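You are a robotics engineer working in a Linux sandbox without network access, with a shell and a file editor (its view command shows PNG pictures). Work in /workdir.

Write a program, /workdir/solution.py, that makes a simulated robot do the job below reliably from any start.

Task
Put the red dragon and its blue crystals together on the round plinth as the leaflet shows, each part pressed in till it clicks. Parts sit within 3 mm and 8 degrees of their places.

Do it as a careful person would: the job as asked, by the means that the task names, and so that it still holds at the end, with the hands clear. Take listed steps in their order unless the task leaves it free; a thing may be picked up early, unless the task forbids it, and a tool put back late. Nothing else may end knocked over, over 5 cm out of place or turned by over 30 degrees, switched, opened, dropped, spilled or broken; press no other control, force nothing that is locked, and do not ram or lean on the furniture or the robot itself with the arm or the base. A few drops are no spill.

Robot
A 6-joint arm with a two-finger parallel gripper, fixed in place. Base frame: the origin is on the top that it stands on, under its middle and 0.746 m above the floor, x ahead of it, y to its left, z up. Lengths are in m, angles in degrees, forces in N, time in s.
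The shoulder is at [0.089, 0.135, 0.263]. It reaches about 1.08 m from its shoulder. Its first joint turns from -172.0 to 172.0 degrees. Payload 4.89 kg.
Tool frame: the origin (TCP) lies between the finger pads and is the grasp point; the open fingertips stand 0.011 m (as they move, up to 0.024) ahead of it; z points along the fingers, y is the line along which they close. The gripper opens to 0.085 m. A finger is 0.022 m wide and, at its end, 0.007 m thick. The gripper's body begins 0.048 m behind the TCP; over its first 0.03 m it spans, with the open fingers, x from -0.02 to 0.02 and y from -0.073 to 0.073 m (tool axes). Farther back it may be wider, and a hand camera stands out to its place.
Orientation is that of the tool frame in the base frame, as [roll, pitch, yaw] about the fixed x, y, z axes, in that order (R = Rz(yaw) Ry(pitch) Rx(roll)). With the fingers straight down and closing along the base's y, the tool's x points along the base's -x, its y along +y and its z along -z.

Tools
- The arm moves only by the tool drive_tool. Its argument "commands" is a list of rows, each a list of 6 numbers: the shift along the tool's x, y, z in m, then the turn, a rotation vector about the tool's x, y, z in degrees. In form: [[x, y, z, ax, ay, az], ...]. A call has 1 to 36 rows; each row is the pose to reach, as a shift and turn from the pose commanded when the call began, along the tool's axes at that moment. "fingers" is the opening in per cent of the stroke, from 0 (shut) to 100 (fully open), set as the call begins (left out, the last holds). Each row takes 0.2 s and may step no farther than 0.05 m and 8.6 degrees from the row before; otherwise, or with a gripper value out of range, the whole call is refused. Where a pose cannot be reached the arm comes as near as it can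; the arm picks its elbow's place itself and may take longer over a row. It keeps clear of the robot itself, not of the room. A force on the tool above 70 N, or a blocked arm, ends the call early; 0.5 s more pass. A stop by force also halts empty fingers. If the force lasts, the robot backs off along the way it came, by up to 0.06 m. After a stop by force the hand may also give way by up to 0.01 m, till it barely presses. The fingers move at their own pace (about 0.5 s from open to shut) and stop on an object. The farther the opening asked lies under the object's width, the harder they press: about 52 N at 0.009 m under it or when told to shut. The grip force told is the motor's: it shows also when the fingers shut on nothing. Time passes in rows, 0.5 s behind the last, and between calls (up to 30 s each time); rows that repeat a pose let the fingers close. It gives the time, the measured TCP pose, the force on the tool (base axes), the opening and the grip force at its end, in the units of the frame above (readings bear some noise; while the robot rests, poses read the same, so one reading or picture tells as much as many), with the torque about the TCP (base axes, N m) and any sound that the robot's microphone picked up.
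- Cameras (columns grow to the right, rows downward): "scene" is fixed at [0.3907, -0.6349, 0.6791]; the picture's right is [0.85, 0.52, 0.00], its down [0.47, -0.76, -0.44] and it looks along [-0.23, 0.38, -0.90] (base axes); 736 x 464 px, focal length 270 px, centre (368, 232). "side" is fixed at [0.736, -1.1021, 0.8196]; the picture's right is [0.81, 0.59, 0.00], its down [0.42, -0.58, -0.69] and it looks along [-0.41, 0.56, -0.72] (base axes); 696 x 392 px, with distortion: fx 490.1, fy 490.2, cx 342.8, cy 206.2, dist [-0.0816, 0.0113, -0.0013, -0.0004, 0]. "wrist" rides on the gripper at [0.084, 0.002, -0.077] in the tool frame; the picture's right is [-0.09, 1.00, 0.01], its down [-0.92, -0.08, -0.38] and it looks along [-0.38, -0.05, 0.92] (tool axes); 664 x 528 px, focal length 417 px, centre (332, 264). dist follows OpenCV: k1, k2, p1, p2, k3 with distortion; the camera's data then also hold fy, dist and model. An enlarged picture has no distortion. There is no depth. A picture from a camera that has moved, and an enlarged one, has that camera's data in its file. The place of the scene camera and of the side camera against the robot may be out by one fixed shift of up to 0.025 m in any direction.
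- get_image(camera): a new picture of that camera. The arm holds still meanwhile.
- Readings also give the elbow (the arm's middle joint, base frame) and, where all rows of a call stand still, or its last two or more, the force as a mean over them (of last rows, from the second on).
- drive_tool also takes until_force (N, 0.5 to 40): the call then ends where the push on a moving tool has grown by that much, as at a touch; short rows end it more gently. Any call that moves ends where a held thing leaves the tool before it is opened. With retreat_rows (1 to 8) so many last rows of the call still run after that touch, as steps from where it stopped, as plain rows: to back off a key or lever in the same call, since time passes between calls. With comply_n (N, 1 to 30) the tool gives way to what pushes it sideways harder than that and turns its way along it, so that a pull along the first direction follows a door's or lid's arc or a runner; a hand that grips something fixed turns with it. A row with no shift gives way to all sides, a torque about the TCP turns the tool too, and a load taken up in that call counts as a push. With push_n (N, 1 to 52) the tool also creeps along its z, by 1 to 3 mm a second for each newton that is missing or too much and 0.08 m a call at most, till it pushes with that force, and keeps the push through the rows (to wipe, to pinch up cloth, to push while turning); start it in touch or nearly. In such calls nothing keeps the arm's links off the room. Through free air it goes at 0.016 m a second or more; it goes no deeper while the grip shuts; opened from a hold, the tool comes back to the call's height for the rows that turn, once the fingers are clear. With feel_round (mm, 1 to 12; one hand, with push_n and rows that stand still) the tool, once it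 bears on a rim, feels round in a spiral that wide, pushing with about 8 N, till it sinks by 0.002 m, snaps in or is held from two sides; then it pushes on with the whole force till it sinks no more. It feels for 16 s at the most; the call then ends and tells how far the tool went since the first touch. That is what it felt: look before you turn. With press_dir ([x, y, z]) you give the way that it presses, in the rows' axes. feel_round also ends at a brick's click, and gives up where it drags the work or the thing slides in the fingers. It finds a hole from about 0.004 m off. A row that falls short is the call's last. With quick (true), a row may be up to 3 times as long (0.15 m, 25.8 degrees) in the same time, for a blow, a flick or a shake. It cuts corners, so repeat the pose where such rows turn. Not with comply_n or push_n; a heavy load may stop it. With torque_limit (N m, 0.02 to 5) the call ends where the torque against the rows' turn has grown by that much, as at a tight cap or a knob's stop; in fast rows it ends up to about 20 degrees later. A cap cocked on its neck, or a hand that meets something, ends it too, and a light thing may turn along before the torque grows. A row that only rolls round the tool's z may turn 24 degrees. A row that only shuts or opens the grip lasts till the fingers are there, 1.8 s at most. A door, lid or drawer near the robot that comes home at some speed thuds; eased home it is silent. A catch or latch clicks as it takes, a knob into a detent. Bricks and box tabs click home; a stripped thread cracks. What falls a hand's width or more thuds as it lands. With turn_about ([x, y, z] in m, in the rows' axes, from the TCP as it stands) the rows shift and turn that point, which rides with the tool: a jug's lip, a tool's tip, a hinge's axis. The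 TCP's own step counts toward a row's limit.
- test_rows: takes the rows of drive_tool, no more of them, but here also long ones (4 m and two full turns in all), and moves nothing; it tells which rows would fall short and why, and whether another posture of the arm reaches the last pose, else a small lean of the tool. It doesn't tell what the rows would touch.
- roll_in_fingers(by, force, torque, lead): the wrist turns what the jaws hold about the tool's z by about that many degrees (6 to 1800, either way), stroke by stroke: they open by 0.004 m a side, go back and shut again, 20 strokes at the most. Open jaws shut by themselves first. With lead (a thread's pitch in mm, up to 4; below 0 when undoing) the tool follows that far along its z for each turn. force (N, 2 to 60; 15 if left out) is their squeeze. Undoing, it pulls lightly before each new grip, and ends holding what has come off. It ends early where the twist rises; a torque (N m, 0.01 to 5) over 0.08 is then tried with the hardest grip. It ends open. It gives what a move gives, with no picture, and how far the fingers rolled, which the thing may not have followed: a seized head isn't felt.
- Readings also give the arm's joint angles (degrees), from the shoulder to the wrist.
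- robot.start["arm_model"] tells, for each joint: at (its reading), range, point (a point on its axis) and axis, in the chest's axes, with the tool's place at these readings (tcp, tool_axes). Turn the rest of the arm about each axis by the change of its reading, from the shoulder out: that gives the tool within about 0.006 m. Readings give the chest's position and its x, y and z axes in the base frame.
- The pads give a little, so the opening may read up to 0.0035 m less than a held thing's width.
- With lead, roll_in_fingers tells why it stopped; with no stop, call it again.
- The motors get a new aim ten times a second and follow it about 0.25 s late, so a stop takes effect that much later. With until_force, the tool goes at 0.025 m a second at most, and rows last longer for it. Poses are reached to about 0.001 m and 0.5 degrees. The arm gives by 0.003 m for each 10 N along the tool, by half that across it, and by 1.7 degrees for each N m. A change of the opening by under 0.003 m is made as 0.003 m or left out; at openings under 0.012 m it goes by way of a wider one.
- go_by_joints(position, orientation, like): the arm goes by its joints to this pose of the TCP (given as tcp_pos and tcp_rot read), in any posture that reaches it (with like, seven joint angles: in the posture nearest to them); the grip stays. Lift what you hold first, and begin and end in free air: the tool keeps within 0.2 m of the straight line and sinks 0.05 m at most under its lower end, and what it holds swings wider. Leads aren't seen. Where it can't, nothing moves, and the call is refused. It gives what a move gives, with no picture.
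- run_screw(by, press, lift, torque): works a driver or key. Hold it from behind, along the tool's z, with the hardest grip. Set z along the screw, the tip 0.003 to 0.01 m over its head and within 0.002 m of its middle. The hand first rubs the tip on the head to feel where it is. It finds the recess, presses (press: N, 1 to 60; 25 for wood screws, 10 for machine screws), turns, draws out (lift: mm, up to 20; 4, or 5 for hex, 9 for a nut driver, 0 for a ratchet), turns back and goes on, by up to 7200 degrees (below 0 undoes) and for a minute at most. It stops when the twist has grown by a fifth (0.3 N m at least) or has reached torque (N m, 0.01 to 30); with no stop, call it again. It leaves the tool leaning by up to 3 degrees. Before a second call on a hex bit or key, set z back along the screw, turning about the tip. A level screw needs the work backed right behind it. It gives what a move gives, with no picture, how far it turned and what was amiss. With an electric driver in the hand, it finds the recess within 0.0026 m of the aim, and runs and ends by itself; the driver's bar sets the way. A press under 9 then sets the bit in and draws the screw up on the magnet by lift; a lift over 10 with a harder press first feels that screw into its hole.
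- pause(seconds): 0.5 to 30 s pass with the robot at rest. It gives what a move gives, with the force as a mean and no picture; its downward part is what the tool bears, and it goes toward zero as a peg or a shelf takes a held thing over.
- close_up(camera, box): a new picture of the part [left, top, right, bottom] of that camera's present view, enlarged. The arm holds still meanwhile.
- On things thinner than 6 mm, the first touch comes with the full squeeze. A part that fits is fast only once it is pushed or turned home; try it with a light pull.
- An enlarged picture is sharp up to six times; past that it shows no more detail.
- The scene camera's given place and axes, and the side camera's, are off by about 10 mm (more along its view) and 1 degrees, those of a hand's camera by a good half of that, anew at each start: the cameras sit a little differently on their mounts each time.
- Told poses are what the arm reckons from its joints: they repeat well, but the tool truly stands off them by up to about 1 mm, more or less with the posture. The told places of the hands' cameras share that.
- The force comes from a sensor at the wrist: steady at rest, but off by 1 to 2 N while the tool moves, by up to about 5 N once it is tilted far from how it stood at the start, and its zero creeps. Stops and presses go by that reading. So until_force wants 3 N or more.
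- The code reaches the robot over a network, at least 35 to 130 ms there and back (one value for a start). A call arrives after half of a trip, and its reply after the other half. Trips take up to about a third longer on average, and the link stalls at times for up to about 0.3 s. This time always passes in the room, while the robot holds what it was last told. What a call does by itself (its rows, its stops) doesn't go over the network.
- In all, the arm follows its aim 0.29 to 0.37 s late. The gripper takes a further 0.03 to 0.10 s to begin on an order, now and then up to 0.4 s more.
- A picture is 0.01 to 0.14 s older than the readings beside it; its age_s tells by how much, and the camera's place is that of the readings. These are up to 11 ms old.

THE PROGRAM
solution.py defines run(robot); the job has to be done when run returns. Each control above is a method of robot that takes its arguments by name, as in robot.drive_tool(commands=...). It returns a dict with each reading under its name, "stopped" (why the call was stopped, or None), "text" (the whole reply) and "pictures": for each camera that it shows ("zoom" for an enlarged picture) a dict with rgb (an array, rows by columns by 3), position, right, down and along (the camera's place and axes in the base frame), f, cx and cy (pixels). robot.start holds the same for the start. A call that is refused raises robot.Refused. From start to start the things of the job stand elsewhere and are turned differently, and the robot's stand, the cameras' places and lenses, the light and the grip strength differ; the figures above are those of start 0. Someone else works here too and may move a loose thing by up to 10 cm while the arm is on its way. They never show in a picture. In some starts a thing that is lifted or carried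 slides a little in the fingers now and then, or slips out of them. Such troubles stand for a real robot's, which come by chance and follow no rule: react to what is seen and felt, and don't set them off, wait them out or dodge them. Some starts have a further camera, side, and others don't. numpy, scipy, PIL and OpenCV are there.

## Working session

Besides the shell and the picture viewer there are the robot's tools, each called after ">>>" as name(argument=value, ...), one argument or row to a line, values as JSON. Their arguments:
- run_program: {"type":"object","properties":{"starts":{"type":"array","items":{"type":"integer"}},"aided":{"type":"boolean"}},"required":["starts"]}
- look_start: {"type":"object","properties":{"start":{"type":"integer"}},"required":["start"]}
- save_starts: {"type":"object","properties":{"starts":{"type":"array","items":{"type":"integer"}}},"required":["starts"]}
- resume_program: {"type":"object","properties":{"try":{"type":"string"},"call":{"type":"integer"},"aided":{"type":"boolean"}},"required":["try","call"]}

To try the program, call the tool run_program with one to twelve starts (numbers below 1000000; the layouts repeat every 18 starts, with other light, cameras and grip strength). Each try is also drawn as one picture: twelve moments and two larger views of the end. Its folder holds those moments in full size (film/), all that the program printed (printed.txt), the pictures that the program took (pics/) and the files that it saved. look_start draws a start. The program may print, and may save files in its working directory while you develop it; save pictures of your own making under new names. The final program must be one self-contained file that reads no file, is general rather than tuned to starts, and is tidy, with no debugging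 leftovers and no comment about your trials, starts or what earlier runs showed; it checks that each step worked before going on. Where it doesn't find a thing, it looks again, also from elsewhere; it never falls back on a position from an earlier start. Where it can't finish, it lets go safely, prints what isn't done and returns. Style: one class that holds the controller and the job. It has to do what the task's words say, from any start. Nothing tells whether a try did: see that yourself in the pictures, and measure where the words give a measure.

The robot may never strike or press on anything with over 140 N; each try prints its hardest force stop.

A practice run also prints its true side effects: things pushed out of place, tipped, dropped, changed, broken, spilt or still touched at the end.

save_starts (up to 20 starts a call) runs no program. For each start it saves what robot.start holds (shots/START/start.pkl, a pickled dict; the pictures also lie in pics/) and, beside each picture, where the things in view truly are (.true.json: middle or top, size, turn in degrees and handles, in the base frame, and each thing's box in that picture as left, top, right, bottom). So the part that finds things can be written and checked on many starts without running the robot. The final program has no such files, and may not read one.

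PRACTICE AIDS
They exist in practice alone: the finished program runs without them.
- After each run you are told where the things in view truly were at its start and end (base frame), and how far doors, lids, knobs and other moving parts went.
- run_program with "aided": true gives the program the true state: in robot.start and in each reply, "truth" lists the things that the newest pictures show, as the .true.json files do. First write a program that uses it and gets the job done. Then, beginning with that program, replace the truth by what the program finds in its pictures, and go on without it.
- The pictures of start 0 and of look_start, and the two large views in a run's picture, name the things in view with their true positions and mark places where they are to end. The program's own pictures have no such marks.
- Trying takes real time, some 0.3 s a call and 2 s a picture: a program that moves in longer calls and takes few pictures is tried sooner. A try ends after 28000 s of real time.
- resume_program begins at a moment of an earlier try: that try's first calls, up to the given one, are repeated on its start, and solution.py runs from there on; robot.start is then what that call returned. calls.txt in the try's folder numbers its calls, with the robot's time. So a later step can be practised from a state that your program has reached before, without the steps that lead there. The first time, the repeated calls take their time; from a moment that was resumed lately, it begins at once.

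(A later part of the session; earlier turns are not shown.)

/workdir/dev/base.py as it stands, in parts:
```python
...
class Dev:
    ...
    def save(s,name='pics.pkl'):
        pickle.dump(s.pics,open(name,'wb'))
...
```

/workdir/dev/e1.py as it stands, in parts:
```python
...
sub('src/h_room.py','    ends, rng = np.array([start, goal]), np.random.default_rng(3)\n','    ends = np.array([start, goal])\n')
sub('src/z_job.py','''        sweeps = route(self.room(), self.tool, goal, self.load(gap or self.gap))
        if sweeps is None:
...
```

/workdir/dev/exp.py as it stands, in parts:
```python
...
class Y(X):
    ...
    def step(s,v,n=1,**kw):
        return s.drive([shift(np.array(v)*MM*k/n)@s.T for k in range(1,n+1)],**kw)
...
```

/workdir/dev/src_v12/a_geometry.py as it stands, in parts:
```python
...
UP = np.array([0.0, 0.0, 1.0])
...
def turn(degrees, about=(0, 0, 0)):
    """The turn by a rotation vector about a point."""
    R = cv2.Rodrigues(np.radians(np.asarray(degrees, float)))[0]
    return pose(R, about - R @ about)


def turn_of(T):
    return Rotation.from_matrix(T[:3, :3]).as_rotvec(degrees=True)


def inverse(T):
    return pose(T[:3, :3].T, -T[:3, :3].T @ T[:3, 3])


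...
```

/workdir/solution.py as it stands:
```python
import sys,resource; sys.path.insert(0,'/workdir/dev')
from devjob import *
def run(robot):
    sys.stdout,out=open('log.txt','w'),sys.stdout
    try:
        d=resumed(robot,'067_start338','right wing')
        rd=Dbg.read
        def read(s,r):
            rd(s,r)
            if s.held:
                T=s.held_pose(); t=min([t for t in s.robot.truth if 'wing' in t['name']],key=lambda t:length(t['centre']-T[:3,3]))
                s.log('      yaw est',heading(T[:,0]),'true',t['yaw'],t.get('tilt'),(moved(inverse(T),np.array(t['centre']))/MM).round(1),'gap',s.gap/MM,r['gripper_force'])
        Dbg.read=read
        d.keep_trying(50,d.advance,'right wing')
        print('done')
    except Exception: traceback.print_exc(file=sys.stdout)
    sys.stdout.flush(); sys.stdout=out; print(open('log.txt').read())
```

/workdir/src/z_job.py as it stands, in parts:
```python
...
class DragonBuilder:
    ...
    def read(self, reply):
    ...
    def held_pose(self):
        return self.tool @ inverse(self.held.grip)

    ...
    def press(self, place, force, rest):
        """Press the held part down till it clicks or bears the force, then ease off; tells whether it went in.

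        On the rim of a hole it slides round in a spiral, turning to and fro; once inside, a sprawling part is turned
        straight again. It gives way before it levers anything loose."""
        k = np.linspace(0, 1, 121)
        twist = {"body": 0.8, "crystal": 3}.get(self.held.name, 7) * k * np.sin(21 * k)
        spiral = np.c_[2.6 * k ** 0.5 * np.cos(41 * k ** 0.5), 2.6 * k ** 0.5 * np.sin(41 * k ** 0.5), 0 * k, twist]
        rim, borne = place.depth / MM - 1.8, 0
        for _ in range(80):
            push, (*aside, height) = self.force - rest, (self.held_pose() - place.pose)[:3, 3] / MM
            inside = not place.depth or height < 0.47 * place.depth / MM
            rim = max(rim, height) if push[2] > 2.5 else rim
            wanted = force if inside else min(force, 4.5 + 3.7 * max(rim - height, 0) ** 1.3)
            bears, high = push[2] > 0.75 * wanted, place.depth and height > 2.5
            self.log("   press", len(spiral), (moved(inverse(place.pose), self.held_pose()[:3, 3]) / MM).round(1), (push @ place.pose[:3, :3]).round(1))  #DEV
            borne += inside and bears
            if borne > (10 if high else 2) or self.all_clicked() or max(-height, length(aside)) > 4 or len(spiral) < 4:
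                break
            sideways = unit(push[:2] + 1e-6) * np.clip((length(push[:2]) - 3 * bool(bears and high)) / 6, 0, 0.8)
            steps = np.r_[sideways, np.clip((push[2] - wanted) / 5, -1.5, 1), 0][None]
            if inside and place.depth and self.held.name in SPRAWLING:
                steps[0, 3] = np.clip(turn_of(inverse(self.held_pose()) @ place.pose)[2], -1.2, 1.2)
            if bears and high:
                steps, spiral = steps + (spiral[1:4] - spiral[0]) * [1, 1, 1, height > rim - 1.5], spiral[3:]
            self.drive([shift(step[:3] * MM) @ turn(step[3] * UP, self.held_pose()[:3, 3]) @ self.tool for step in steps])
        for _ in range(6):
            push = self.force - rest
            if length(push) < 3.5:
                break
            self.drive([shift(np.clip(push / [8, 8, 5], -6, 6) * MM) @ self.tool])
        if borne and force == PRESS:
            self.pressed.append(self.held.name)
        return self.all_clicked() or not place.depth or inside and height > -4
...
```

```bash
cd /workdir && head -40 runs/071_start338/log.txt; grep -n '"wing"\|wing' src/b_shapes.py; sed -n '/^WING/,/^SEATS/p' src/b_shapes.py | head -40
```

```text
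[634s p94] plinth check 0.77 doubted []
[644s p96] locate right wing 0.84 [0. 0.116] up [ 0.03 -0. 1. ]
[644s p96] plan right wing 2.37 ['plinth'] () False
[651s p96] grasp 0 z [ 0.26 0. -0.97] tilt 17.0
[651s p97] pregrasp 0.9 [ 0. -0.1 -0. ]
[655s p97] gripped 12.9 12.19 [ 0.9 2.5 -0.5]
[656s p97] yaw est 94.39 true 94.0 2 [-47.1 1.7 44.2] gap 12.9 22.7
[658s p97] yaw est 94.34 true 94.0 2 [-47.1 2.5 43.8] gap 12.9 21.9
[658s p98] in hand 0.81 [-0. 0.3 0. ] [-0.3 0.3 -0.8] gap 12.9
[661s p98] yaw est 93.59 true 93.0 1 [-48.1 1.2 44.1] gap 12.9 21.9
[663s p98] yaw est 100.01 true 100.0 0 [-47.8 1. 44.1] gap 12.9 21.7
[666s p98] yaw est 102.84 true 103.0 0 [-47.2 1.2 43.4] gap 12.9 21.6
[667s p98] yaw est 102.84 true 103.0 0 [-48.1 1.3 43.4] gap 12.9 21.8
[667s p98] carried to plinth 0.22 up [0. 0. 1.] tilt 15.0
[668s p98] yaw est 102.87 true 102.0 1 [-48.2 1.4 44.3] gap 12.9 55.7
[668s p99] in hand 0.77 [0.2 0.2 0. ] [ 0.2 -0.5 -0.2] gap 12.9
[668s p99] aim 0.85 [ 0.3 -0.2 -0. ] 0.03
[669s p99] yaw est 102.68 true 102.0 0 [-47.1 1.6 44. ] gap 12.9 55.7
[670s p99] yaw est 103.23 true 103.0 0 [-47.7 1.6 43.8] gap 12.9 55.8
[674s p99] yaw est 102.63 true 102.0 1 [-47.5 1.2 44.7] gap 12.9 55.4
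[674s p99] press 121 [-0.1 0. 0.4] [ 0.5 -0.1 0.9]
[675s p99] yaw est 103.23 true 102.0 0 [-47.2 1.7 44.9] gap 12.9 55.5
[675s p99] press 121 [-0.2 0. 0.4] [ 1.1 -0.3 5.1]
[676s p99] yaw est 102.71 true 102.0 0 [-47.9 1.5 43.9] gap 12.9 55.9
[676s p99] press 121 [-0.4 -0. 0.4] [ 1.3 -0.8 5.3]
[676s p99] yaw est 102.73 true 102.0 1 [-47.2 1.4 44.8] gap 12.9 55.9
[676s p99] press 121 [-0.3 -0.1 0.3] [-0.2 0.3 6.8]
[677s p99] yaw est 102.73 true 102.0 0 [-47.4 1.6 43.8] gap 12.9 55.5
[677s p99] press 121 [-0.2 -0.3 0.3] [0.1 0.1 7. ]
[678s p99] yaw est 103.21 true 101.0 1 [-47.9 2.4 43.8] gap 12.9 55.7
[678s p99] press 121 [-0.6 -0.6 0.5] [ 1.1 -0.8 10.2]
[679s p99] yaw est 103.23 true 101.0 1 [-48.2 2.6 43.5] gap 12.9 55.4
[680s p99] yaw est 103.21 true 101.0 1 [-47.4 2.2 43.4] gap 12.9 55.6
[681s p99] yaw est 103.23 true 101.0 1 [-48.2 2.4 43.5] gap 12.9 56.0
[681s p100] in hand 0.75 [0.3 0.1 0.1] [ 0.2 -0.6 -0.2] gap 12.9
[681s p100] in hole [-0. -0.3 0.7] [ 0.1 -0.5 0.2]
[688s p100] TRUE dragon wing [ 0.116 -0.329 0.062] -> [ 0.213 -0.615 0.125] 103.0 3
[688s p101] plinth check 0.81 doubted []
[695s p103] locate right wing 0.83 [0.001 2.366] up [ 0.05 -0.01 1. ]
[695s p103] plinth after 0.79 [ 0.1 -0.1 -0. ]
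7:WINGS, RACKS = ("right wing", "left wing"), ("right rack", "left rack")
24:    "left wing": WING,
25:    "right wing": [(kind, colour, (-1,), rows) for kind, colour, _, rows in WING],
114:# A rack's origin is on the table under its wing; its other holes are free to stand a part in.
131:         "right wing": (-14.65, 6.3, 92.1), "left wing": (14.65, 6.3, 92.1), "neck": (0, -23, 96.3),
WINGS, RACKS = ("right wing", "left wing"), ("right rack", "left rack")
WING = [
    ("block", GREY, ONE, [[0, 0, -10.5, 2.1, 2.1], [0, 0, -8.9, 3.7, 3.7], [0, 0, 0, 3.7, 3.7]]),
    ("stack", RED, ONE, [[0, 0, 0, 8.3], [0.8, 0.1, 11.1, 7.4]]),
    ("tube", RED, ONE, [[0.3, 0.1, 7, 6.9], [4.5, 1.1, 36.9, 6.1], [11.7, 0.1, 65.9, 5.8]]),
    ("ball", RED, ONE, [[12.7, -0.2, 69.6, 6.4, 6.3, 6.5]]),
    ("cone", IVORY, ONE, [[13.4, 0.8, 70.8, 3.1], [10.5, -2.4, 82.2, 0.2]]),
    ("tube", RED, ONE, [[12.7, -0.2, 69.6, 3.3], [39.4, 1.4, 88.5, 2.3], [67, 3, 102.9, 1.1]]),
    ("tube", RED, ONE, [[12.7, -0.2, 69.6, 3.3], [59.7, 3.7, 73.1, 2.3], [110.6, 8.1, 71.7, 1.2]]),
    ("tube", RED, ONE, [[12.7, -0.2, 69.6, 3.2], [58.8, 5.6, 50.7, 2.2], [102.6, 11.3, 27.8, 1.1]]),
    ("tube", RED, ONE, [[12.7, -0.2, 69.6, 3.3], [34.6, 4, 42.1, 2.2], [56.7, 8.2, 8.9, 1.1]]),
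    ("sheet", SKIN, ONE, [[12.7, -0.2, 69.6], [67, 3, 102.9], [70.6, 3.7, 91.2], [83.1, 5.5, 80.5], [110.6, 8.1, 71.7],
                          [95.9, 7.7, 59.4], [92.8, 8.7, 46.9], [96.7, 10.1, 36.3], [102.6, 11.3, 27.8],
                          [82.4, 9.3, 28.8], [68, 8.1, 25.2], [59.7, 7.9, 16.8], [56.7, 8.2, 8.9], [43.3, 6.3, 16.1],
                          [29.6, 4.4, 19.4], [18.3, 3.1, 18.8], [4.2, 1.8, 10.9]]),
]
SOLIDS = {
    "left wing": WING,
    "right wing": [(kind, colour, (-1,), rows) for kind, colour, _, rows in WING],
    "plinth": [
        ("disc", BLACK, ONE, [[0, 0, 0, 89], [0, 0, 1.5, 89], [0, 0, 11.9, 87], [0, 0, 18.3, 87]]),
        ("block", GREY, ONE, [[0, 0, 18.3, 52.3, 65], [0, 0, 27.5, 52.3, 65]]),
        ("block", HOLE, ONE, [[0, 8.4, 27, 30, 44.6], [0, 8.4, 27.52, 30, 44.6]]),
        ("block", HOLE, ONE, [[37.7, -51.3, 27, 11.1, 11.1], [37.7, -51.3, 27.52, 11.1, 11.1]]),
        ("block", VAGUE, BOTH, [[60, 0, 18.3, 11.5, 55], [58, 0, 29, 10, 53]]),
        ("block", VAGUE, ONE, [[0, 71, 18.3, 38, 8], [0, 71, 25.5, 36, 6]]),
        ("block", VAGUE, ONE, [[0, -71, 18.3, 38, 8], [0, -71, 25.5, 36, 6]]),
    ],
    "crystal": [
        ("block", GREY, ONE, [[0, 0, 0, 8.9, 8.9], [0, 0, 1.6, 10.5, 10.5], [0, 0, 16.3, 10.5, 10.5],
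                              [0, 0, 17.9, 8.9, 8.9]]),
        ("cone", BLUE, ONE, [[0, 0, 17, 5.6], [0, 0, 44.2, 5.6], [0, 0, 50.3, 0.1]]),
        ("cone", BLUE, BOTH, [[5.1, 0, 17, 3.5], [7.4, 0, 29.7, 3.5], [8, 0, 35.5, 0.1]]),
        ("cone", BLUE, ONE, [[0, 5.1, 17, 3.5], [0, 7.4, 29.7, 3.5], [0, 8, 35.5, 0.1]]),
        ("cone", BLUE, ONE, [[0, -5.1, 17, 3.5], [0, -7.4, 29.7, 3.5], [0, -8, 35.5, 0.1]]),
    ],
    "body": [
        ("block", GREY, ONE, [[0, 0, 0, 27.6, 42.4], [0, 0, 1.6, 29.2, 44], [0, 0, 9.5, 29.2, 44]]),
        ("tube", RED, ONE, [[0, -48.1, 50.3, 5.8, 6.6], [0, -38, 49.7, 15.9, 15.2], [0, -20, 48.1, 20.4, 20.6],
                            [0, 2, 45.5, 18, 18], [0, 24, 43, 17.1, 17.2], [0, 40, 41.1, 12.1, 12.9],
```

```bash
cd /workdir && python3 - <<'E'
s=open('src/z_job.py').read()
def sub(a,b):
    global s
    assert s.count(a)==1,(s.count(a),a)
    s=s.replace(a,b)
sub('''        spiral = np.c_[2.6 * k ** 0.5 * np.cos(41 * k ** 0.5), 2.6 * k ** 0.5 * np.sin(41 * k ** 0.5), 0 * k, twist]
''','''        spiral = np.c_[2.6 * k ** 0.5 * np.cos(41 * k ** 0.5), 2.6 * k ** 0.5 * np.sin(41 * k ** 0.5), 0 * k,
                       np.outer(twist, UP)]
''')
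sub('''            steps = np.r_[sideways, np.clip((push[2] - wanted) / 5, -1.5, 1), 0][None]
''','''            steps = np.r_[sideways, np.clip((push[2] - wanted) / 5, -1.5, 1), 0, 0, 0][None]
''')
sub('''                steps[0, 3] = np.clip(turn_of(inverse(self.held_pose()) @ place.pose)[2], -1.2, 1.2)
''','''                steps[0, 3:] = np.clip(turn_of(place.pose @ inverse(self.held_pose())), -1.2, 1.2)
''')
sub('''(spiral[1:4] - spiral[0]) * [1, 1, 1, height > rim - 1.5], spiral[3:]''','''(spiral[1:4] - spiral[0]) * [1, 1, 0, 0, 0, height > rim - 1.5], spiral[3:]''')
sub('''turn(step[3] * UP, self.held_pose()[:3, 3])''','''turn(step[3:], self.held_pose()[:3, 3])''')
open('src/z_job.py','w').write(s)
E
grep -n "def turn" -A10 src/a_geometry.py | head -30; sed -i "s/print(open('log.txt').read())/print(open('log.txt').read()[-1800:])/" solution.py
```

```text
39:def turn(degrees, about=(0, 0, 0)):
40-    """The turn by a rotation vector about a point."""
41-    R = cv2.Rodrigues(np.radians(np.asarray(degrees, float)))[0]
42-    return pose(R, about - R @ about)
43-
44-
45:def turn_of(T):
46-    return Rotation.from_matrix(T[:3, :3]).as_rotvec(degrees=True)
47-
48-
49-def inverse(T):
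50-    return pose(T[:3, :3].T, -T[:3, :3].T @ T[:3, 3])
51-
52-
53-def moved(T, points):
54-    return np.asarray(points) @ T[:3, :3].T + T[:3, 3]
55-
```

>>> resume_program(
  try="067_start338",
  call=440,
  aided=true,
)

```text
start 338: the program ran to its end; ended at 726 s after 78 calls; force stops 0; side effects: none; picture: runs/072_start338/film.png
truly, at the start (base frame, m): dragon plinth middle [0.207, -0.551, 0.01], turned 103.0 degrees; crystal cluster middle [0.216, -0.229, 0.006], turned 83.0 degrees; dragon body middle [0.243, -0.883, 0.021], turned -17.0 degrees; dragon tail middle [0.407, -0.798, 0.017], turned -143.0 degrees; dragon wing middle [0.153, -0.808, 0.062], turned 94.0 degrees; dragon wing middle [0.116, -0.329, 0.062], turned 94.0 degrees; dragon neck middle [0.076, -0.541, 0.006], turned -95.0 degrees; dragon head middle [0.356, -0.609, 0.006], turned 123.0 degrees
truly, at the end (base frame, m): dragon plinth middle [0.207, -0.551, 0.01], turned 103.0 degrees; crystal cluster middle [0.246, -0.506, 0.039], turned -78.0 degrees; dragon body middle [0.198, -0.553, 0.051], turned 103.0 degrees; dragon tail middle [0.135, -0.552, 0.103], turned 103.0 degrees; dragon wing middle [0.21, -0.614, 0.126], turned 100.0 degrees; dragon wing middle [0.116, -0.329, 0.062], turned 94.0 degrees; dragon neck middle [0.076, -0.541, 0.006], turned -95.0 degrees; dragon head middle [0.356, -0.609, 0.006], turned 123.0 degrees; leaflet middle [-0.105, -0.509, 0.126], turned 99.0 degrees
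3 doubted []
[694s p103] locate right wing 0.82 [0.001 2.508] up [0.05 0. 1. ]
[694s p103] plinth after 0.8 [ 0.3 -0.2 -0. ]
[694s p103] SEATED right wing 3 [0.2 0. 1.1] [ 0. -2.7 -0.1]
[694s p103] plan right wing 2.48 ['plinth'] () False
[701s p103] grasp 0 z [ 0.26 0. -0.97] tilt 18.0
[701s p104] pregrasp 0.87 [ 0.4 -0.4 0. ]
[705s p104] gripped 12.9 12.19 [0.5 1.5 0. ]
[705s p104] press 121 [-0.3 -0.3 1.2] [0. 0. 0.]
[706s p104] yaw est 102.69 true 103.0 2 [-48.1 1.6 43.7] gap 12.9 55.2
[706s p104] press 121 [-0.2 -0. 0.8] [-0.2 -0.3 1.4]
[707s p104] yaw est 103.14 true 102.0 1 [-47.7 2.2 43.7] gap 12.9 55.6
[707s p104] press 121 [-0.7 -0.4 0.6] [1.4 0.5 5.4]
[708s p104] yaw est 103.11 true 102.0 1 [-47.8 2.2 43.6] gap 12.9 55.5
[708s p104] press 121 [-0.7 -0.4 0.6] [-0.3 -0.8 9.7]
[709s p104] yaw est 102.77 true 100.0 2 [-47.8 3.5 42. ] gap 12.9 55.6
[709s p104] press 121 [-1.5 -0.4 0.2] [-0.1 -1.4 12.8]
[710s p104] yaw est 102.99 true 100.0 2 [-47.6 3.4 42.1] gap 12.9 55.8
[710s p104] press 121 [-1.6 -0.3 0.2] [ 2. -0.7 17.7]
[710s p104] yaw est 103.06 true 100.0 2 [-47.6 3.5 42.1] gap 12.9 55.9
[710s p104] press 121 [-1.5 -0.4 0.2] [ 2.8 -0.9 20.6]
[710s p104] heard: snap [0.0, 3.8, 20.5]
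[711s p104] yaw est 102.96 true 100.0 0 [-47.7 4.2 43.9] gap 12.9 56.0
[711s p104] press 121 [-0.3 -0.4 -0.7] [ 2.4 -0. 20.5]
[712s p104] yaw est 103.06 true 100.0 0 [-47.8 4.3 43.9] gap 12.9 56.0
[713s p104] yaw est 103.06 true 100.0 0 [-47.8 4.3 43.9] gap 12.9 55.1
[714s p104] yaw est 103.06 true 100.0 0 [-47.9 4.3 43.8] gap 12.9 55.9
[715s p104] yaw est 103.06 true 100.0 0 [-47.8 4.3 43.9] gap 12.9 55.5
[726s p106] locate right wing 0.82 [0.001 2.992] up [0. 0. 1.]
[726s p106] plinth after 0.78 [-0. 0.2 -0. ]
[726s p106] SEATED right wing 4 [ 0.2 0.1 -0.5] [ 0. -0. -2.8]
done
```

```bash
cd /workdir && python3 - <<'E'
s=open('src/z_job.py').read()
def sub(b,a):
    global s
    assert s.count(a)==1,(s.count(a),a)
    s=s.replace(a,b)
sub('''        spiral = np.c_[2.6 * k ** 0.5 * np.cos(41 * k ** 0.5), 2.6 * k ** 0.5 * np.sin(41 * k ** 0.5), 0 * k, twist]
''','''        spiral = np.c_[2.6 * k ** 0.5 * np.cos(41 * k ** 0.5), 2.6 * k ** 0.5 * np.sin(41 * k ** 0.5), 0 * k,
                       np.outer(twist, UP)]
''')
sub('''            steps = np.r_[sideways, np.clip((push[2] - wanted) / 5, -1.5, 1), 0][None]
''','''            steps = np.r_[sideways, np.clip((push[2] - wanted) / 5, -1.5, 1), 0, 0, 0][None]
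''')
sub('''                steps[0, 3] = np.clip(turn_of(inverse(self.held_pose()) @ place.pose)[2], -1.2, 1.2)
''','''                steps[0, 3:] = np.clip(turn_of(place.pose @ inverse(self.held_pose())), -1.2, 1.2)
''')
sub('''(spiral[1:4] - spiral[0]) * [1, 1, 1, height > rim - 1.5], spiral[3:]''','''(spiral[1:4] - spiral[0]) * [1, 1, 0, 0, 0, height > rim - 1.5], spiral[3:]''')
sub('''turn(step[3] * UP, self.held_pose()[:3, 3])''','''turn(step[3:], self.held_pose()[:3, 3])''')
open('src/z_job.py','w').write(s)
E
diff -r dev/src_v12 src; rm -rf runs/06[4-9]*/views runs/07*/views; python3 dev/build.py; wc -l solution.py; python3 -c "import solution"; cp -r src dev/src_v13; cp solution.py dev/built_v13.py
```

```text
diff -r dev/src_v12/z_job.py src/z_job.py
4a5
> SPRAWLING = WINGS + ("tail",)
649,650c650,652
<         costs = costs.clip(0, 60) + [3 * (place.misses + misses * (place.depth > 0)) + hold_costs(
<             room, shift(2 * MM * UP) @ place.pose, held.grip[None], np.array([held.grasp.width]), True)[0] for place in places]
---
>         costs = costs.clip(0, 60) + [3 * (place.misses + misses * (place.depth > 0)) for place in places]
>         costs += [hold_costs(room, shift(2 * MM * UP) @ place.pose, held.grip[None], np.array([held.grasp.width]), True)[0]
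>                   for place in places]
680,681c682,683
<         On the rim of a hole it slides round in a spiral, turning to and fro; once inside, a part that reaches far out
<         is turned straight again. It gives way before it levers anything loose."""
---
>         On the rim of a hole it slides round in a spiral, turning to and fro; once inside, a sprawling part is turned
>         straight again. It gives way before it levers anything loose."""
698c700
<             if inside and place.depth and self.held.name in WINGS + ("tail",):
---
>             if inside and place.depth and self.held.name in SPRAWLING:
713,714c715,720
<         """Set the held part down or into its hole; tells whether it is there."""
<         T, home = place.pose @ self.held.grip, place.on == "plinth" and self.held.grasp.final
---
>         """Set the held part down or into its hole; tells whether it is there.
> 
>         A sprawling part that hangs away from the camera may have turned unseen, so it isn't pressed home yet."""
>         name, grip = self.held.name, self.held.grip
>         unseen = name in SPRAWLING and moved(inverse(grip), shape_of(name, self.scale).heart)[0] < 0
>         T, home = place.pose @ grip, place.on == "plinth" and self.held.grasp.final and not unseen
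2046 lines; longest 125
2045 solution.py
```

>>> run_program(
  starts=[374,375,376,377,378,379,380,381,382,383,384,385],
)

```text
start 374: the program ran to its end; ended at 1255 s after 896 calls; force stops 0; side effects: none; picture: runs/073_start374/film.png
truly, at the start (base frame, m): dragon plinth middle [0.207, -0.551, 0.01], turned 103.0 degrees; crystal cluster middle [0.216, -0.229, 0.006], turned 83.0 degrees; dragon body middle [0.243, -0.883, 0.021], turned -17.0 degrees; dragon tail middle [0.407, -0.798, 0.017], turned -143.0 degrees; dragon wing middle [0.153, -0.808, 0.062], turned 94.0 degrees; dragon wing middle [0.116, -0.329, 0.062], turned 94.0 degrees; dragon neck middle [0.076, -0.541, 0.006], turned -95.0 degrees; dragon head middle [0.356, -0.609, 0.006], turned 123.0 degrees; leaflet middle [-0.105, -0.509, 0.126], turned 99.0 degrees
truly, at the end (base frame, m): dragon plinth middle [0.207, -0.551, 0.01], turned 103.0 degrees; crystal cluster middle [0.246, -0.506, 0.039], turned 103.0 degrees; dragon body middle [0.199, -0.553, 0.051], turned 103.0 degrees; dragon tail middle [0.136, -0.552, 0.103], turned 103.0 degrees; dragon wing middle [0.212, -0.614, 0.126], turned 101.0 degrees; dragon wing middle [0.186, -0.492, 0.126], turned 103.0 degrees; dragon neck middle [0.231, -0.546, 0.103], turned 102.0 degrees; dragon head middle [0.248, -0.542, 0.144], turned 103.0 degrees
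The dragon and its crystals are in their places.

start 375: the program ran to its end; ended at 1020 s after 679 calls; force stops 0; side effects: none; picture: runs/073_start375/film.png
truly, at the start (base frame, m): dragon plinth middle [0.22, -0.514, 0.007], turned -90.0 degrees; crystal cluster middle [-0.022, -0.395, 0.003], turned 86.0 degrees; dragon body middle [0.02, -0.767, 0.019], turned -11.0 degrees; dragon tail middle [0.366, -0.757, 0.015], turned -57.0 degrees; dragon wing middle [0.107, -0.811, 0.062], turned 94.0 degrees; dragon wing middle [0.076, -0.326, 0.062], turned 94.0 degrees; dragon neck middle [0.073, -0.507, 0.003], turned -116.0 degrees; dragon head middle [0.238, -0.26, 0.003], turned -139.0 degrees
truly, at the end (base frame, m): dragon plinth middle [0.22, -0.512, 0.007], turned -90.0 degrees; crystal cluster middle [0.169, -0.549, 0.038], turned -180.0 degrees; dragon body middle [0.229, -0.512, 0.051], turned -90.0 degrees; dragon tail middle [0.294, -0.527, 0.106], turned -90.0 degrees; dragon wing middle [0.229, -0.446, 0.13], turned -90.0 degrees; dragon wing middle [0.229, -0.577, 0.13], turned -90.0 degrees; dragon neck middle [0.194, -0.512, 0.106], turned -90.0 degrees; dragon head middle [0.176, -0.512, 0.149], turned -90.0 degrees; leaflet middle [-0.171, -0.603, 0.121], turned 100.0 degrees
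The dragon and its crystals are in their places.

start 376: the program ran to its end; ended at 944 s after 659 calls; force stops 0; side effects: none; picture: runs/073_start376/film.png
truly, at the start (base frame, m): dragon plinth middle [0.149, -0.526, 0.004], turned -124.0 degrees; crystal cluster middle [0.315, -0.499, 0.001], turned 166.0 degrees; dragon body middle [0.044, -0.772, 0.016], turned 180.0 degrees; dragon tail middle [0.24, -0.67, 0.012], turned -69.0 degrees; dragon wing middle [0.152, -0.781, 0.059], turned 95.0 degrees; dragon wing middle [0.113, -0.299, 0.059], turned 95.0 degrees; dragon neck middle [0.283, -0.398, 0.001], turned 18.0 degrees; dragon head middle [0.372, -0.528, 0.0], turned 169.0 degrees; leaflet middle [-0.142, -0.49, 0.131], turned 94.0 degrees
truly, at the end (base frame, m): dragon plinth middle [0.149, -0.526, 0.004], turned -124.0 degrees; crystal cluster middle [0.087, -0.528, 0.035], turned -35.0 degrees; dragon body middle [0.156, -0.531, 0.047], turned -125.0 degrees; dragon tail middle [0.199, -0.579, 0.102], turned -125.0 degrees; dragon wing middle [0.192, -0.477, 0.126], turned -125.0 degrees; dragon wing middle [0.119, -0.583, 0.126], turned -124.0 degrees; dragon neck middle [0.128, -0.511, 0.102], turned -125.0 degrees; dragon head middle [0.113, -0.501, 0.144], turned -125.0 degrees; leaflet middle [-0.142, -0.49, 0.131], turned 94.0 degrees
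The dragon and its crystals are in their places.

start 377: the program ran to its end; ended at 1129 s after 762 calls; force stops 0; side effects: none; picture: runs/073_start377/film.png
truly, at the start (base frame, m): dragon plinth middle [0.234, -0.648, 0.009], turned -31.0 degrees; crystal cluster middle [-0.003, -0.433, 0.005], turned -150.0 degrees; dragon body middle [0.166, -0.859, 0.02], turned 140.0 degrees; dragon tail middle [0.326, -0.887, 0.016], turned 131.0 degrees; dragon wing middle [0.075, -0.823, 0.062], turned 86.0 degrees; dragon wing middle [0.11, -0.343, 0.062], turned 86.0 degrees; dragon neck middle [0.039, -0.561, 0.005], turned -130.0 degrees; dragon head middle [0.244, -0.501, 0.005], turned -104.0 degrees; leaflet middle [-0.169, -0.446, 0.123], turned 87.0 degrees
truly, at the end (base frame, m): dragon plinth middle [0.234, -0.648, 0.009], turned -32.0 degrees; crystal cluster middle [0.239, -0.709, 0.039], turned -121.0 degrees; dragon body middle [0.238, -0.641, 0.051], turned -31.0 degrees; dragon tail middle [0.283, -0.596, 0.104], turned -32.0 degrees; dragon wing middle [0.184, -0.608, 0.127], turned -32.0 degrees; dragon wing middle [0.292, -0.674, 0.127], turned -32.0 degrees; dragon neck middle [0.221, -0.669, 0.104], turned -31.0 degrees; dragon head middle [0.212, -0.685, 0.145], turned -31.0 degrees
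The dragon and its crystals are in their places.

start 378: the program ran to its end; ended at 920 s after 608 calls; force stops 0; side effects: none; picture: runs/073_start378/film.png
truly, at the start (base frame, m): dragon plinth middle [0.151, -0.537, 0.008], turned 158.0 degrees; crystal cluster middle [0.379, -0.507, 0.005], turned 117.0 degrees; dragon body middle [0.363, -0.82, 0.02], turned 142.0 degrees; dragon tail middle [0.433, -0.669, 0.016], turned 95.0 degrees; dragon wing middle [0.173, -0.807, 0.064], turned 90.0 degrees; dragon wing middle [0.173, -0.322, 0.064], turned 90.0 degrees; dragon neck middle [0.315, -0.277, 0.004], turned -128.0 degrees; dragon head middle [0.461, -0.502, 0.004], turned 18.0 degrees; leaflet middle [-0.074, -0.509, 0.122], turned 89.0 degrees
truly, at the end (base frame, m): dragon plinth middle [0.151, -0.537, 0.008], turned 157.0 degrees; crystal cluster middle [0.136, -0.475, 0.04], turned -22.0 degrees; dragon body middle [0.147, -0.545, 0.052], turned 158.0 degrees; dragon tail middle [0.108, -0.599, 0.108], turned 158.0 degrees; dragon wing middle [0.208, -0.571, 0.132], turned 157.0 degrees; dragon wing middle [0.087, -0.52, 0.132], turned 157.0 degrees; dragon neck middle [0.161, -0.513, 0.108], turned 157.0 degrees; dragon head middle [0.168, -0.496, 0.151], turned 157.0 degrees; leaflet middle [-0.074, -0.509, 0.122], turned 89.0 degrees
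The dragon and its crystals are in their places.

start 379: the program ran to its end; ended at 1253 s after 802 calls; force stops 0; side effects: none; picture: runs/073_start379/film.png
truly, at the start (base frame, m): dragon plinth middle [0.529, -0.373, 0.013], turned 104.0 degrees; crystal cluster middle [0.411, -0.247, 0.01], turned -155.0 degrees; dragon body middle [0.728, -0.514, 0.024], turned 51.0 degrees; dragon tail middle [0.633, -0.599, 0.012], turned 13.0 degrees; dragon wing middle [0.509, -0.579, 0.063], turned 129.0 degrees; dragon wing middle [0.212, -0.208, 0.063], turned 129.0 degrees; dragon neck middle [0.257, -0.37, 0.009], turned 52.0 degrees; dragon head middle [0.319, -0.413, 0.009], turned 69.0 degrees; leaflet middle [0.162, -0.536, 0.128], turned 118.0 degrees
truly, at the end (base frame, m): dragon plinth middle [0.529, -0.373, 0.013], turned 104.0 degrees; crystal cluster middle [0.566, -0.329, 0.041], turned 14.0 degrees; dragon body middle [0.521, -0.375, 0.053], turned 104.0 degrees; dragon tail middle [0.46, -0.375, 0.103], turned 104.0 degrees; dragon wing middle [0.536, -0.433, 0.125], turned 105.0 degrees; dragon wing middle [0.507, -0.317, 0.125], turned 104.0 degrees; dragon neck middle [0.552, -0.367, 0.103], turned 104.0 degrees; dragon head middle [0.568, -0.363, 0.142], turned 104.0 degrees
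The dragon and its crystals are in their places.

start 380: the program ran to its end; ended at 1149 s after 790 calls; force stops 0; side effects: none; picture: runs/073_start380/film.png
truly, at the start (base frame, m): dragon plinth middle [0.483, -0.227, 0.012], turned 123.0 degrees; crystal cluster middle [0.224, -0.217, 0.008], turned 63.0 degrees; dragon body middle [0.825, -0.343, 0.023], turned 138.0 degrees; dragon tail middle [0.683, -0.333, 0.019], turned -10.0 degrees; dragon wing middle [0.702, -0.458, 0.064], turned 140.0 degrees; dragon wing middle [0.336, -0.15, 0.064], turned 140.0 degrees; dragon neck middle [0.613, -0.041, 0.008], turned -131.0 degrees; dragon head middle [0.695, -0.135, 0.008], turned -140.0 degrees
truly, at the end (base frame, m): dragon plinth middle [0.483, -0.227, 0.012], turned 123.0 degrees; crystal cluster middle [0.504, -0.172, 0.041], turned -147.0 degrees; dragon body middle [0.476, -0.232, 0.053], turned 123.0 degrees; dragon tail middle [0.418, -0.252, 0.104], turned 123.0 degrees; dragon wing middle [0.509, -0.284, 0.127], turned 121.0 degrees; dragon wing middle [0.444, -0.18, 0.127], turned 123.0 degrees; dragon neck middle [0.504, -0.214, 0.104], turned 123.0 degrees; dragon head middle [0.518, -0.205, 0.145], turned 123.0 degrees; leaflet middle [0.383, -0.505, 0.128], turned 136.0 degrees
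The dragon and its crystals are in their places.

start 381: the program ran to its end; ended at 1177 s after 818 calls; force stops 0; side effects: none; picture: runs/073_start381/film.png
truly, at the start (base frame, m): dragon plinth middle [0.553, 0.218, 0.006], turned 179.0 degrees; crystal cluster middle [0.299, 0.109, 0.002], turned 96.0 degrees; dragon body middle [0.975, 0.329, 0.017], turned -89.0 degrees; dragon tail middle [0.864, 0.075, 0.005], turned 41.0 degrees; dragon wing middle [0.801, 0.149, 0.057], turned 176.0 degrees; dragon wing middle [0.326, 0.179, 0.057], turned 176.0 degrees; dragon neck middle [0.522, 0.393, 0.002], turned 72.0 degrees; dragon head middle [0.329, 0.268, 0.002], turned -116.0 degrees; leaflet middle [0.612, -0.118, 0.13], turned 173.0 degrees
truly, at the end (base frame, m): dragon plinth middle [0.552, 0.218, 0.006], turned 178.0 degrees; crystal cluster middle [0.519, 0.266, 0.035], turned 180.0 degrees; dragon body middle [0.552, 0.21, 0.046], turned 178.0 degrees; dragon tail middle [0.536, 0.151, 0.097], turned 178.0 degrees; dragon wing middle [0.612, 0.208, 0.119], turned 178.0 degrees; dragon wing middle [0.491, 0.212, 0.119], turned 179.0 degrees; dragon neck middle [0.553, 0.242, 0.097], turned 178.0 degrees; dragon head middle [0.553, 0.259, 0.136], turned 178.0 degrees; leaflet middle [0.612, -0.118, 0.13], turned 173.0 degrees
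The dragon and its crystals are in their places.

start 382: the program ran to its end; ended at 1068 s after 735 calls; force stops 0; side effects: none; picture: runs/073_start382/film.png
truly, at the start (base frame, m): dragon plinth middle [0.051, -0.566, 0.01], turned -15.0 degrees; crystal cluster middle [0.002, -0.25, 0.007], turned 114.0 degrees; dragon body middle [0.28, -0.731, 0.021], turned -9.0 degrees; dragon tail middle [0.277, -0.516, 0.017], turned -99.0 degrees; dragon wing middle [0.045, -0.827, 0.062], turned 88.0 degrees; dragon wing middle [0.061, -0.349, 0.062], turned 88.0 degrees; dragon neck middle [0.185, -0.319, 0.006], turned 11.0 degrees; dragon head middle [0.228, -0.196, 0.006], turned 161.0 degrees
truly, at the end (base frame, m): dragon plinth middle [0.05, -0.567, 0.01], turned -15.0 degrees; crystal cluster middle [0.072, -0.622, 0.039], turned -106.0 degrees; dragon body middle [0.053, -0.559, 0.051], turned -15.0 degrees; dragon tail middle [0.082, -0.504, 0.102], turned -14.0 degrees; dragon wing middle [-0.007, -0.544, 0.125], turned -15.0 degrees; dragon wing middle [0.111, -0.575, 0.125], turned -15.0 degrees; dragon neck middle [0.044, -0.59, 0.102], turned -14.0 degrees; dragon head middle [0.04, -0.607, 0.142], turned -15.0 degrees; leaflet middle [-0.209, -0.563, 0.135], turned 90.0 degrees
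The dragon and its crystals are in their places.

start 383: the program ran to its end; ended at 1151 s after 857 calls; force stops 0; side effects: none; picture: runs/073_start383/film.png
truly, at the start (base frame, m): dragon plinth middle [0.197, -0.56, 0.009], turned 63.0 degrees; crystal cluster middle [0.285, -0.328, 0.006], turned -108.0 degrees; dragon body middle [0.259, -0.839, 0.02], turned 70.0 degrees; dragon tail middle [0.383, -0.713, 0.016], turned 8.0 degrees; dragon wing middle [0.167, -0.795, 0.06], turned 89.0 degrees; dragon wing middle [0.179, -0.319, 0.06], turned 89.0 degrees; dragon neck middle [0.432, -0.497, 0.006], turned -114.0 degrees; dragon head middle [0.438, -0.308, 0.005], turned 42.0 degrees
truly, at the end (base frame, m): dragon plinth middle [0.197, -0.56, 0.009], turned 63.0 degrees; crystal cluster middle [0.254, -0.55, 0.038], turned 154.0 degrees; dragon body middle [0.19, -0.556, 0.049], turned 64.0 degrees; dragon tail middle [0.144, -0.517, 0.099], turned 64.0 degrees; dragon wing middle [0.164, -0.61, 0.122], turned 64.0 degrees; dragon wing middle [0.217, -0.503, 0.122], turned 64.0 degrees; dragon neck middle [0.219, -0.57, 0.099], turned 64.0 degrees; dragon head middle [0.234, -0.578, 0.138], turned 63.0 degrees; leaflet middle [-0.099, -0.598, 0.139], turned 95.0 degrees
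The dragon and its crystals are in their places.

start 384: the program ran to its end; ended at 906 s after 631 calls; force stops 0; side effects: none; picture: runs/073_start384/film.png
truly, at the start (base frame, m): dragon plinth middle [0.552, 0.163, 0.013], turned 155.0 degrees; crystal cluster middle [0.402, 0.325, 0.009], turned 96.0 degrees; dragon body middle [0.786, -0.041, 0.026], turned 94.0 degrees; dragon tail middle [0.804, 0.194, 0.021], turned 128.0 degrees; dragon wing middle [0.828, 0.049, 0.071], turned 177.0 degrees; dragon wing middle [0.339, 0.077, 0.071], turned 177.0 degrees; dragon neck middle [0.345, 0.27, 0.009], turned -117.0 degrees; dragon head middle [0.434, -0.003, 0.009], turned 28.0 degrees; leaflet middle [0.62, -0.216, 0.131], turned 179.0 degrees
truly, at the end (base frame, m): dragon plinth middle [0.553, 0.162, 0.013], turned 154.0 degrees; crystal cluster middle [0.541, 0.227, 0.046], turned 64.0 degrees; dragon body middle [0.549, 0.154, 0.059], turned 154.0 degrees; dragon tail middle [0.505, 0.101, 0.116], turned 153.0 degrees; dragon wing middle [0.611, 0.125, 0.142], turned 155.0 degrees; dragon wing middle [0.488, 0.185, 0.142], turned 154.0 degrees; dragon neck middle [0.565, 0.187, 0.116], turned 154.0 degrees; dragon head middle [0.573, 0.204, 0.161], turned 155.0 degrees
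The dragon and its crystals are in their places.

start 385: the program ran to its end; ended at 1276 s after 877 calls; force stops 0; side effects: none; picture: runs/073_start385/film.png
truly, at the start (base frame, m): dragon plinth middle [0.437, -0.423, 0.005], turned -61.0 degrees; crystal cluster middle [0.516, -0.704, 0.001], turned 57.0 degrees; dragon body middle [0.349, -0.136, 0.015], turned -176.0 degrees; dragon tail middle [0.157, -0.35, 0.001], turned -26.0 degrees; dragon wing middle [0.283, -0.207, 0.055], turned -50.0 degrees; dragon wing middle [0.587, -0.573, 0.055], turned -50.0 degrees; dragon neck middle [0.646, -0.549, 0.001], turned 68.0 degrees; dragon head middle [0.553, -0.802, 0.001], turned -132.0 degrees
truly, at the end (base frame, m): dragon plinth middle [0.435, -0.421, 0.005], turned -62.0 degrees; crystal cluster middle [0.41, -0.473, 0.033], turned -152.0 degrees; dragon body middle [0.442, -0.417, 0.045], turned -62.0 degrees; dragon tail middle [0.501, -0.402, 0.095], turned -63.0 degrees; dragon wing middle [0.414, -0.364, 0.117], turned -62.0 degrees; dragon wing middle [0.47, -0.47, 0.117], turned -62.0 degrees; dragon neck middle [0.414, -0.432, 0.095], turned -62.0 degrees; dragon head middle [0.399, -0.44, 0.134], turned -62.0 degrees; leaflet middle [0.652, -0.286, 0.116], turned -60.0 degrees
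The dragon and its crystals are in their places.
```

```bash
cd /workdir; for d in runs/073_*; do echo $d pauses $(grep -c pause $d/calls.txt) pics $(ls $d/pics/*.png | wc -l); done; cat dev/pm.py dev/endcheck.py; ls runs/073_start374/pics | head -30
```

```text
runs/073_start374 pauses 1 pics 156
runs/073_start375 pauses 0 pics 131
runs/073_start376 pauses 0 pics 124
runs/073_start377 pauses 0 pics 137
runs/073_start378 pauses 0 pics 114
runs/073_start379 pauses 2 pics 155
runs/073_start380 pauses 1 pics 153
runs/073_start381 pauses 2 pics 160
runs/073_start382 pauses 0 pics 130
runs/073_start383 pauses 2 pics 157
runs/073_start384 pauses 0 pics 124
runs/073_start385 pauses 4 pics 171
import sys,glob,cv2,numpy as np,os
from PIL import Image
f=sys.argv[1]; a,b=int(sys.argv[2]),int(sys.argv[3]); W=int(sys.argv[4]) if len(sys.argv)>4 else 390
calls=[l.split() for l in open(f'/workdir/runs/{f}/calls.txt') if 'close_up' in l or 'get_image' in l]
fs=[x for x in sorted(glob.glob(f'/workdir/runs/{f}/pics/*.png'),key=lambda x:int(os.path.basename(x).split('_')[0])) if not os.path.basename(x).startswith('000')]
print(len(calls),len(fs))
ims=[]
for c,x in zip(calls,fs):
    if a<=int(c[0])<=b:
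        i=cv2.resize(np.array(Image.open(x).convert('RGB')),(W,W*528//664),interpolation=cv2.INTER_AREA)
        cv2.putText(i,f'{c[0]} {c[1]}s {os.path.basename(x)[:3]}',(4,16),0,.55,(0,255,255),2); ims.append(i)
n=1960//W
while len(ims)%n: ims.append(ims[0]*0)
Image.fromarray(np.vstack([np.hstack(ims[k:k+n]) for k in range(0,len(ims),n)])).save('/workdir/v/'+(sys.argv[5] if len(sys.argv)>5 else 'a')+'.png')
import re,sys,numpy as np
rows=[]
for l in open(sys.argv[1]):
    s,rest=l.split(':',1); v=np.array(rest.split(),float).reshape(8,4); p=v[0]; a=np.radians(p[3]); R=np.array([[np.cos(a),np.sin(a),0],[-np.sin(a),np.cos(a),0],[0,0,1]])
    rows.append((s,(v[1:,:3]-p[:3])@R.T*1000,(v[1:,3]-p[3]+45)%90-45))
ref=np.median([r[1]/np.linalg.norm(r[1]) for r in rows],0)
for s,P,y in rows:
    k=(P*ref).sum()/(ref*ref).sum(); print(s,'off mm',np.linalg.norm(P-k*ref,axis=1).round(1),'yaw',y)
000_scene.json
000_scene.png
000_side.json
000_side.png
000_wrist.json
000_wrist.png
007_wrist.json
007_wrist.png
010_wrist.json
010_wrist.png
014_wrist.json
014_wrist.png
018_wrist.json
018_wrist.png
021_wrist.json
021_wrist.png
025_wrist.json
025_wrist.png
028_wrist.json
028_wrist.png
032_wrist.json
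032_wrist.png
035_wrist.json
035_wrist.png
039_zoom.json
039_zoom.png
042_zoom.json
042_zoom.png
046_zoom.json
046_zoom.png
```

View /workdir/runs/073_start385/film.png

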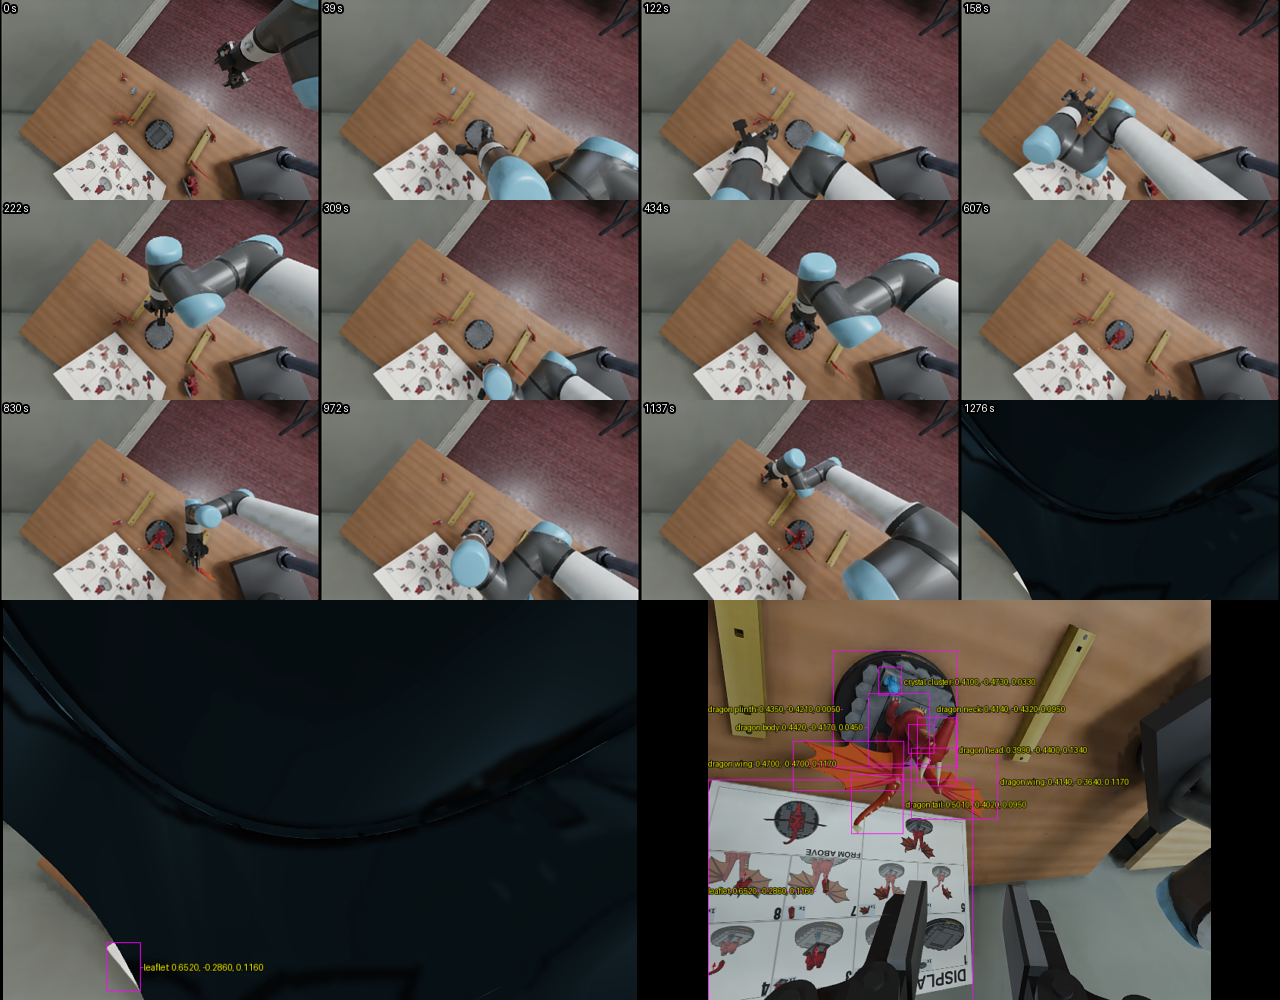

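```bash
cd /workdir && cat > dev/end073.txt <<'E'
374: .207 -.551 .01 103 .246 -.506 .039 103 .199 -.553 .051 103 .136 -.552 .103 103 .212 -.614 .126 101 .186 -.492 .126 103 .231 -.546 .103 102 .248 -.542 .144 103
375: .22 -.512 .007 -90 .169 -.549 .038 -180 .229 -.512 .051 -90 .294 -.527 .106 -90 .229 -.446 .13 -90 .229 -.577 .13 -90 .194 -.512 .106 -90 .176 -.512 .149 -90
376: .149 -.526 .004 -124 .087 -.528 .035 -35 .156 -.531 .047 -125 .199 -.579 .102 -125 .192 -.477 .126 -125 .119 -.583 .126 -124 .128 -.511 .102 -125 .113 -.501 .144 -125
377: .234 -.648 .009 -32 .239 -.709 .039 -121 .238 -.641 .051 -31 .283 -.596 .104 -32 .184 -.608 .127 -32 .292 -.674 .127 -32 .221 -.669 .104 -31 .212 -.685 .145 -31
378: .151 -.537 .008 157 .136 -.475 .04 -22 .147 -.545 .052 158 .108 -.599 .108 158 .208 -.571 .132 157 .087 -.52 .132 157 .161 -.513 .108 157 .168 -.496 .151 157
379: .529 -.373 .013 104 .566 -.329 .041 14 .521 -.375 .053 104 .46 -.375 .103 104 .536 -.433 .125 105 .507 -.317 .125 104 .552 -.367 .103 104 .568 -.363 .142 104
380: .483 -.227 .012 123 .504 -.172 .041 -147 .476 -.232 .053 123 .418 -.252 .104 123 .509 -.284 .127 121 .444 -.18 .127 123 .504 -.214 .104 123 .518 -.205 .145 123
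381: .552 .218 .006 178 .519 .266 .035 180 .552 .21 .046 178 .536 .151 .097 178 .612 .208 .119 178 .491 .212 .119 179 .553 .242 .097 178 .553 .259 .136 178
382: .05 -.567 .01 -15 .072 -.622 .039 -106 .053 -.559 .051 -15 .082 -.504 .102 -14 -.007 -.544 .125 -15 .111 -.575 .125 -15 .044 -.59 .102 -14 .04 -.607 .142 -15
383: .197 -.56 .009 63 .254 -.55 .038 154 .19 -.556 .049 64 .144 -.517 .099 64 .164 -.61 .122 64 .217 -.503 .122 64 .219 -.57 .099 64 .234 -.578 .138 63
384: .553 .162 .013 154 .541 .227 .046 64 .549 .154 .059 154 .505 .101 .116 153 .611 .125 .142 155 .488 .185 .142 154 .565 .187 .116 154 .573 .204 .161 155
385: .435 -.421 .005 -62 .41 -.473 .033 -152 .442 -.417 .045 -62 .501 -.402 .095 -63 .414 -.364 .117 -62 .47 -.47 .117 -62 .414 -.432 .095 -62 .399 -.44 .134 -62
E
python3 dev/endcheck.py dev/end073.txt
cat > dev/slippics.py <<'E'
import sys,glob,cv2,numpy as np,os
from PIL import Image
W=300; ims=[]
for d in sorted(glob.glob(f'/workdir/runs/{sys.argv[1]}_*')):
    L=[l.split() for l in open(d+'/calls.txt')]
    pics=[int(l[0]) for l in L if l[-1] in('close_up','get_image')]
    fs=[x for x in sorted(glob.glob(d+'/pics/*.png'),key=lambda x:int(os.path.basename(x).split('_')[0])) if not os.path.basename(x).startswith('000')]
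    for l in L:
        if l[-1]=='pause':
            k=np.searchsorted(pics,int(l[0])); print(d[-3:],l)
            for j in (k-1,k,k+2):
                i=cv2.resize(np.array(Image.open(fs[min(j,len(fs)-1)]).convert('RGB')),(W,W*528//664),interpolation=cv2.INTER_AREA)
                cv2.putText(i,f'{d[-3:]} p{l[0]} c{pics[min(j,len(fs)-1)]}',(4,16),0,.55,(0,255,255),2); ims.append(i)
n=6
while len(ims)%n: ims.append(ims[0]*0)
Image.fromarray(np.vstack([np.hstack(ims[k:k+n]) for k in range(0,len(ims),n)])).save('/workdir/v/a.png')
E
python3 dev/slippics.py 073; grep -n -i -E "#DEV|self\.log|debug|TODO|start [0-9]|trial|earlier|open\(|pickle|truth" solution.py; python3 -m pyflakes solution.py 2>&1 | head
```

```text
374 off mm [0.6 0.4 0.4 1.3 1.1 0.6 0.8] yaw [ 0.  0.  0. -2.  0. -1.  0.]
375 off mm [0.6 0.2 0.8 0.5 0.7 0.1 0.6] yaw [0. 0. 0. 0. 0. 0. 0.]
376 off mm [0.8 0.4 1.6 0.6 1.8 0.8 0.9] yaw [-1. -1. -1. -1.  0. -1. -1.]
377 off mm [0.5 0.5 1.1 0.9 0.4 0.4 0.7] yaw [1. 1. 0. 0. 0. 1. 1.]
378 off mm [0.6 0.6 0.5 0.6 0.8 0.5 0.4] yaw [1. 1. 1. 0. 0. 0. 0.]
379 off mm [0.6 0.2 0.8 0.1 0.1 0.2 0.2] yaw [0. 0. 0. 1. 0. 0. 0.]
380 off mm [0.4 0.5 0.6 1.4 1.1 0.8 1.1] yaw [ 0.  0.  0. -2.  0.  0.  0.]
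381 off mm [0.4 0.4 0.7 0.1 0.5 0.3 0.3] yaw [2. 0. 0. 0. 1. 0. 0.]
382 off mm [0.5 0.9 0.7 0.6 0.3 0.6 0.5] yaw [-1.  0.  1.  0.  0.  1.  0.]
383 off mm [0.8 0.4 0.4 1.3 0.6 1.1 0.8] yaw [1. 1. 1. 1. 1. 1. 0.]
384 off mm [0.4 0.4 0.8 1.2 1.3 0.6 0.1] yaw [ 0.  0. -1.  1.  0.  0.  1.]
385 off mm [0.4 0.2 0.3 0.5 0.1 0.2 0.5] yaw [ 0.  0. -1.  0.  0.  0.  0.]
374 ['191', '296.1', 's', 'pause']
379 ['382', '605.8', 's', 'pause']
379 ['414', '663.7', 's', 'pause']
380 ['301', '481.6', 's', 'pause']
381 ['222', '324.8', 's', 'pause']
381 ['388', '587.4', 's', 'pause']
383 ['116', '169.5', 's', 'pause']
383 ['722', '969.0', 's', 'pause']
385 ['159', '254.6', 's', 'pause']
385 ['311', '483.4', 's', 'pause']
385 ['416', '631.3', 's', 'pause']
385 ['515', '768.9', 's', 'pause']
python3.13: No module named pyflakes
```

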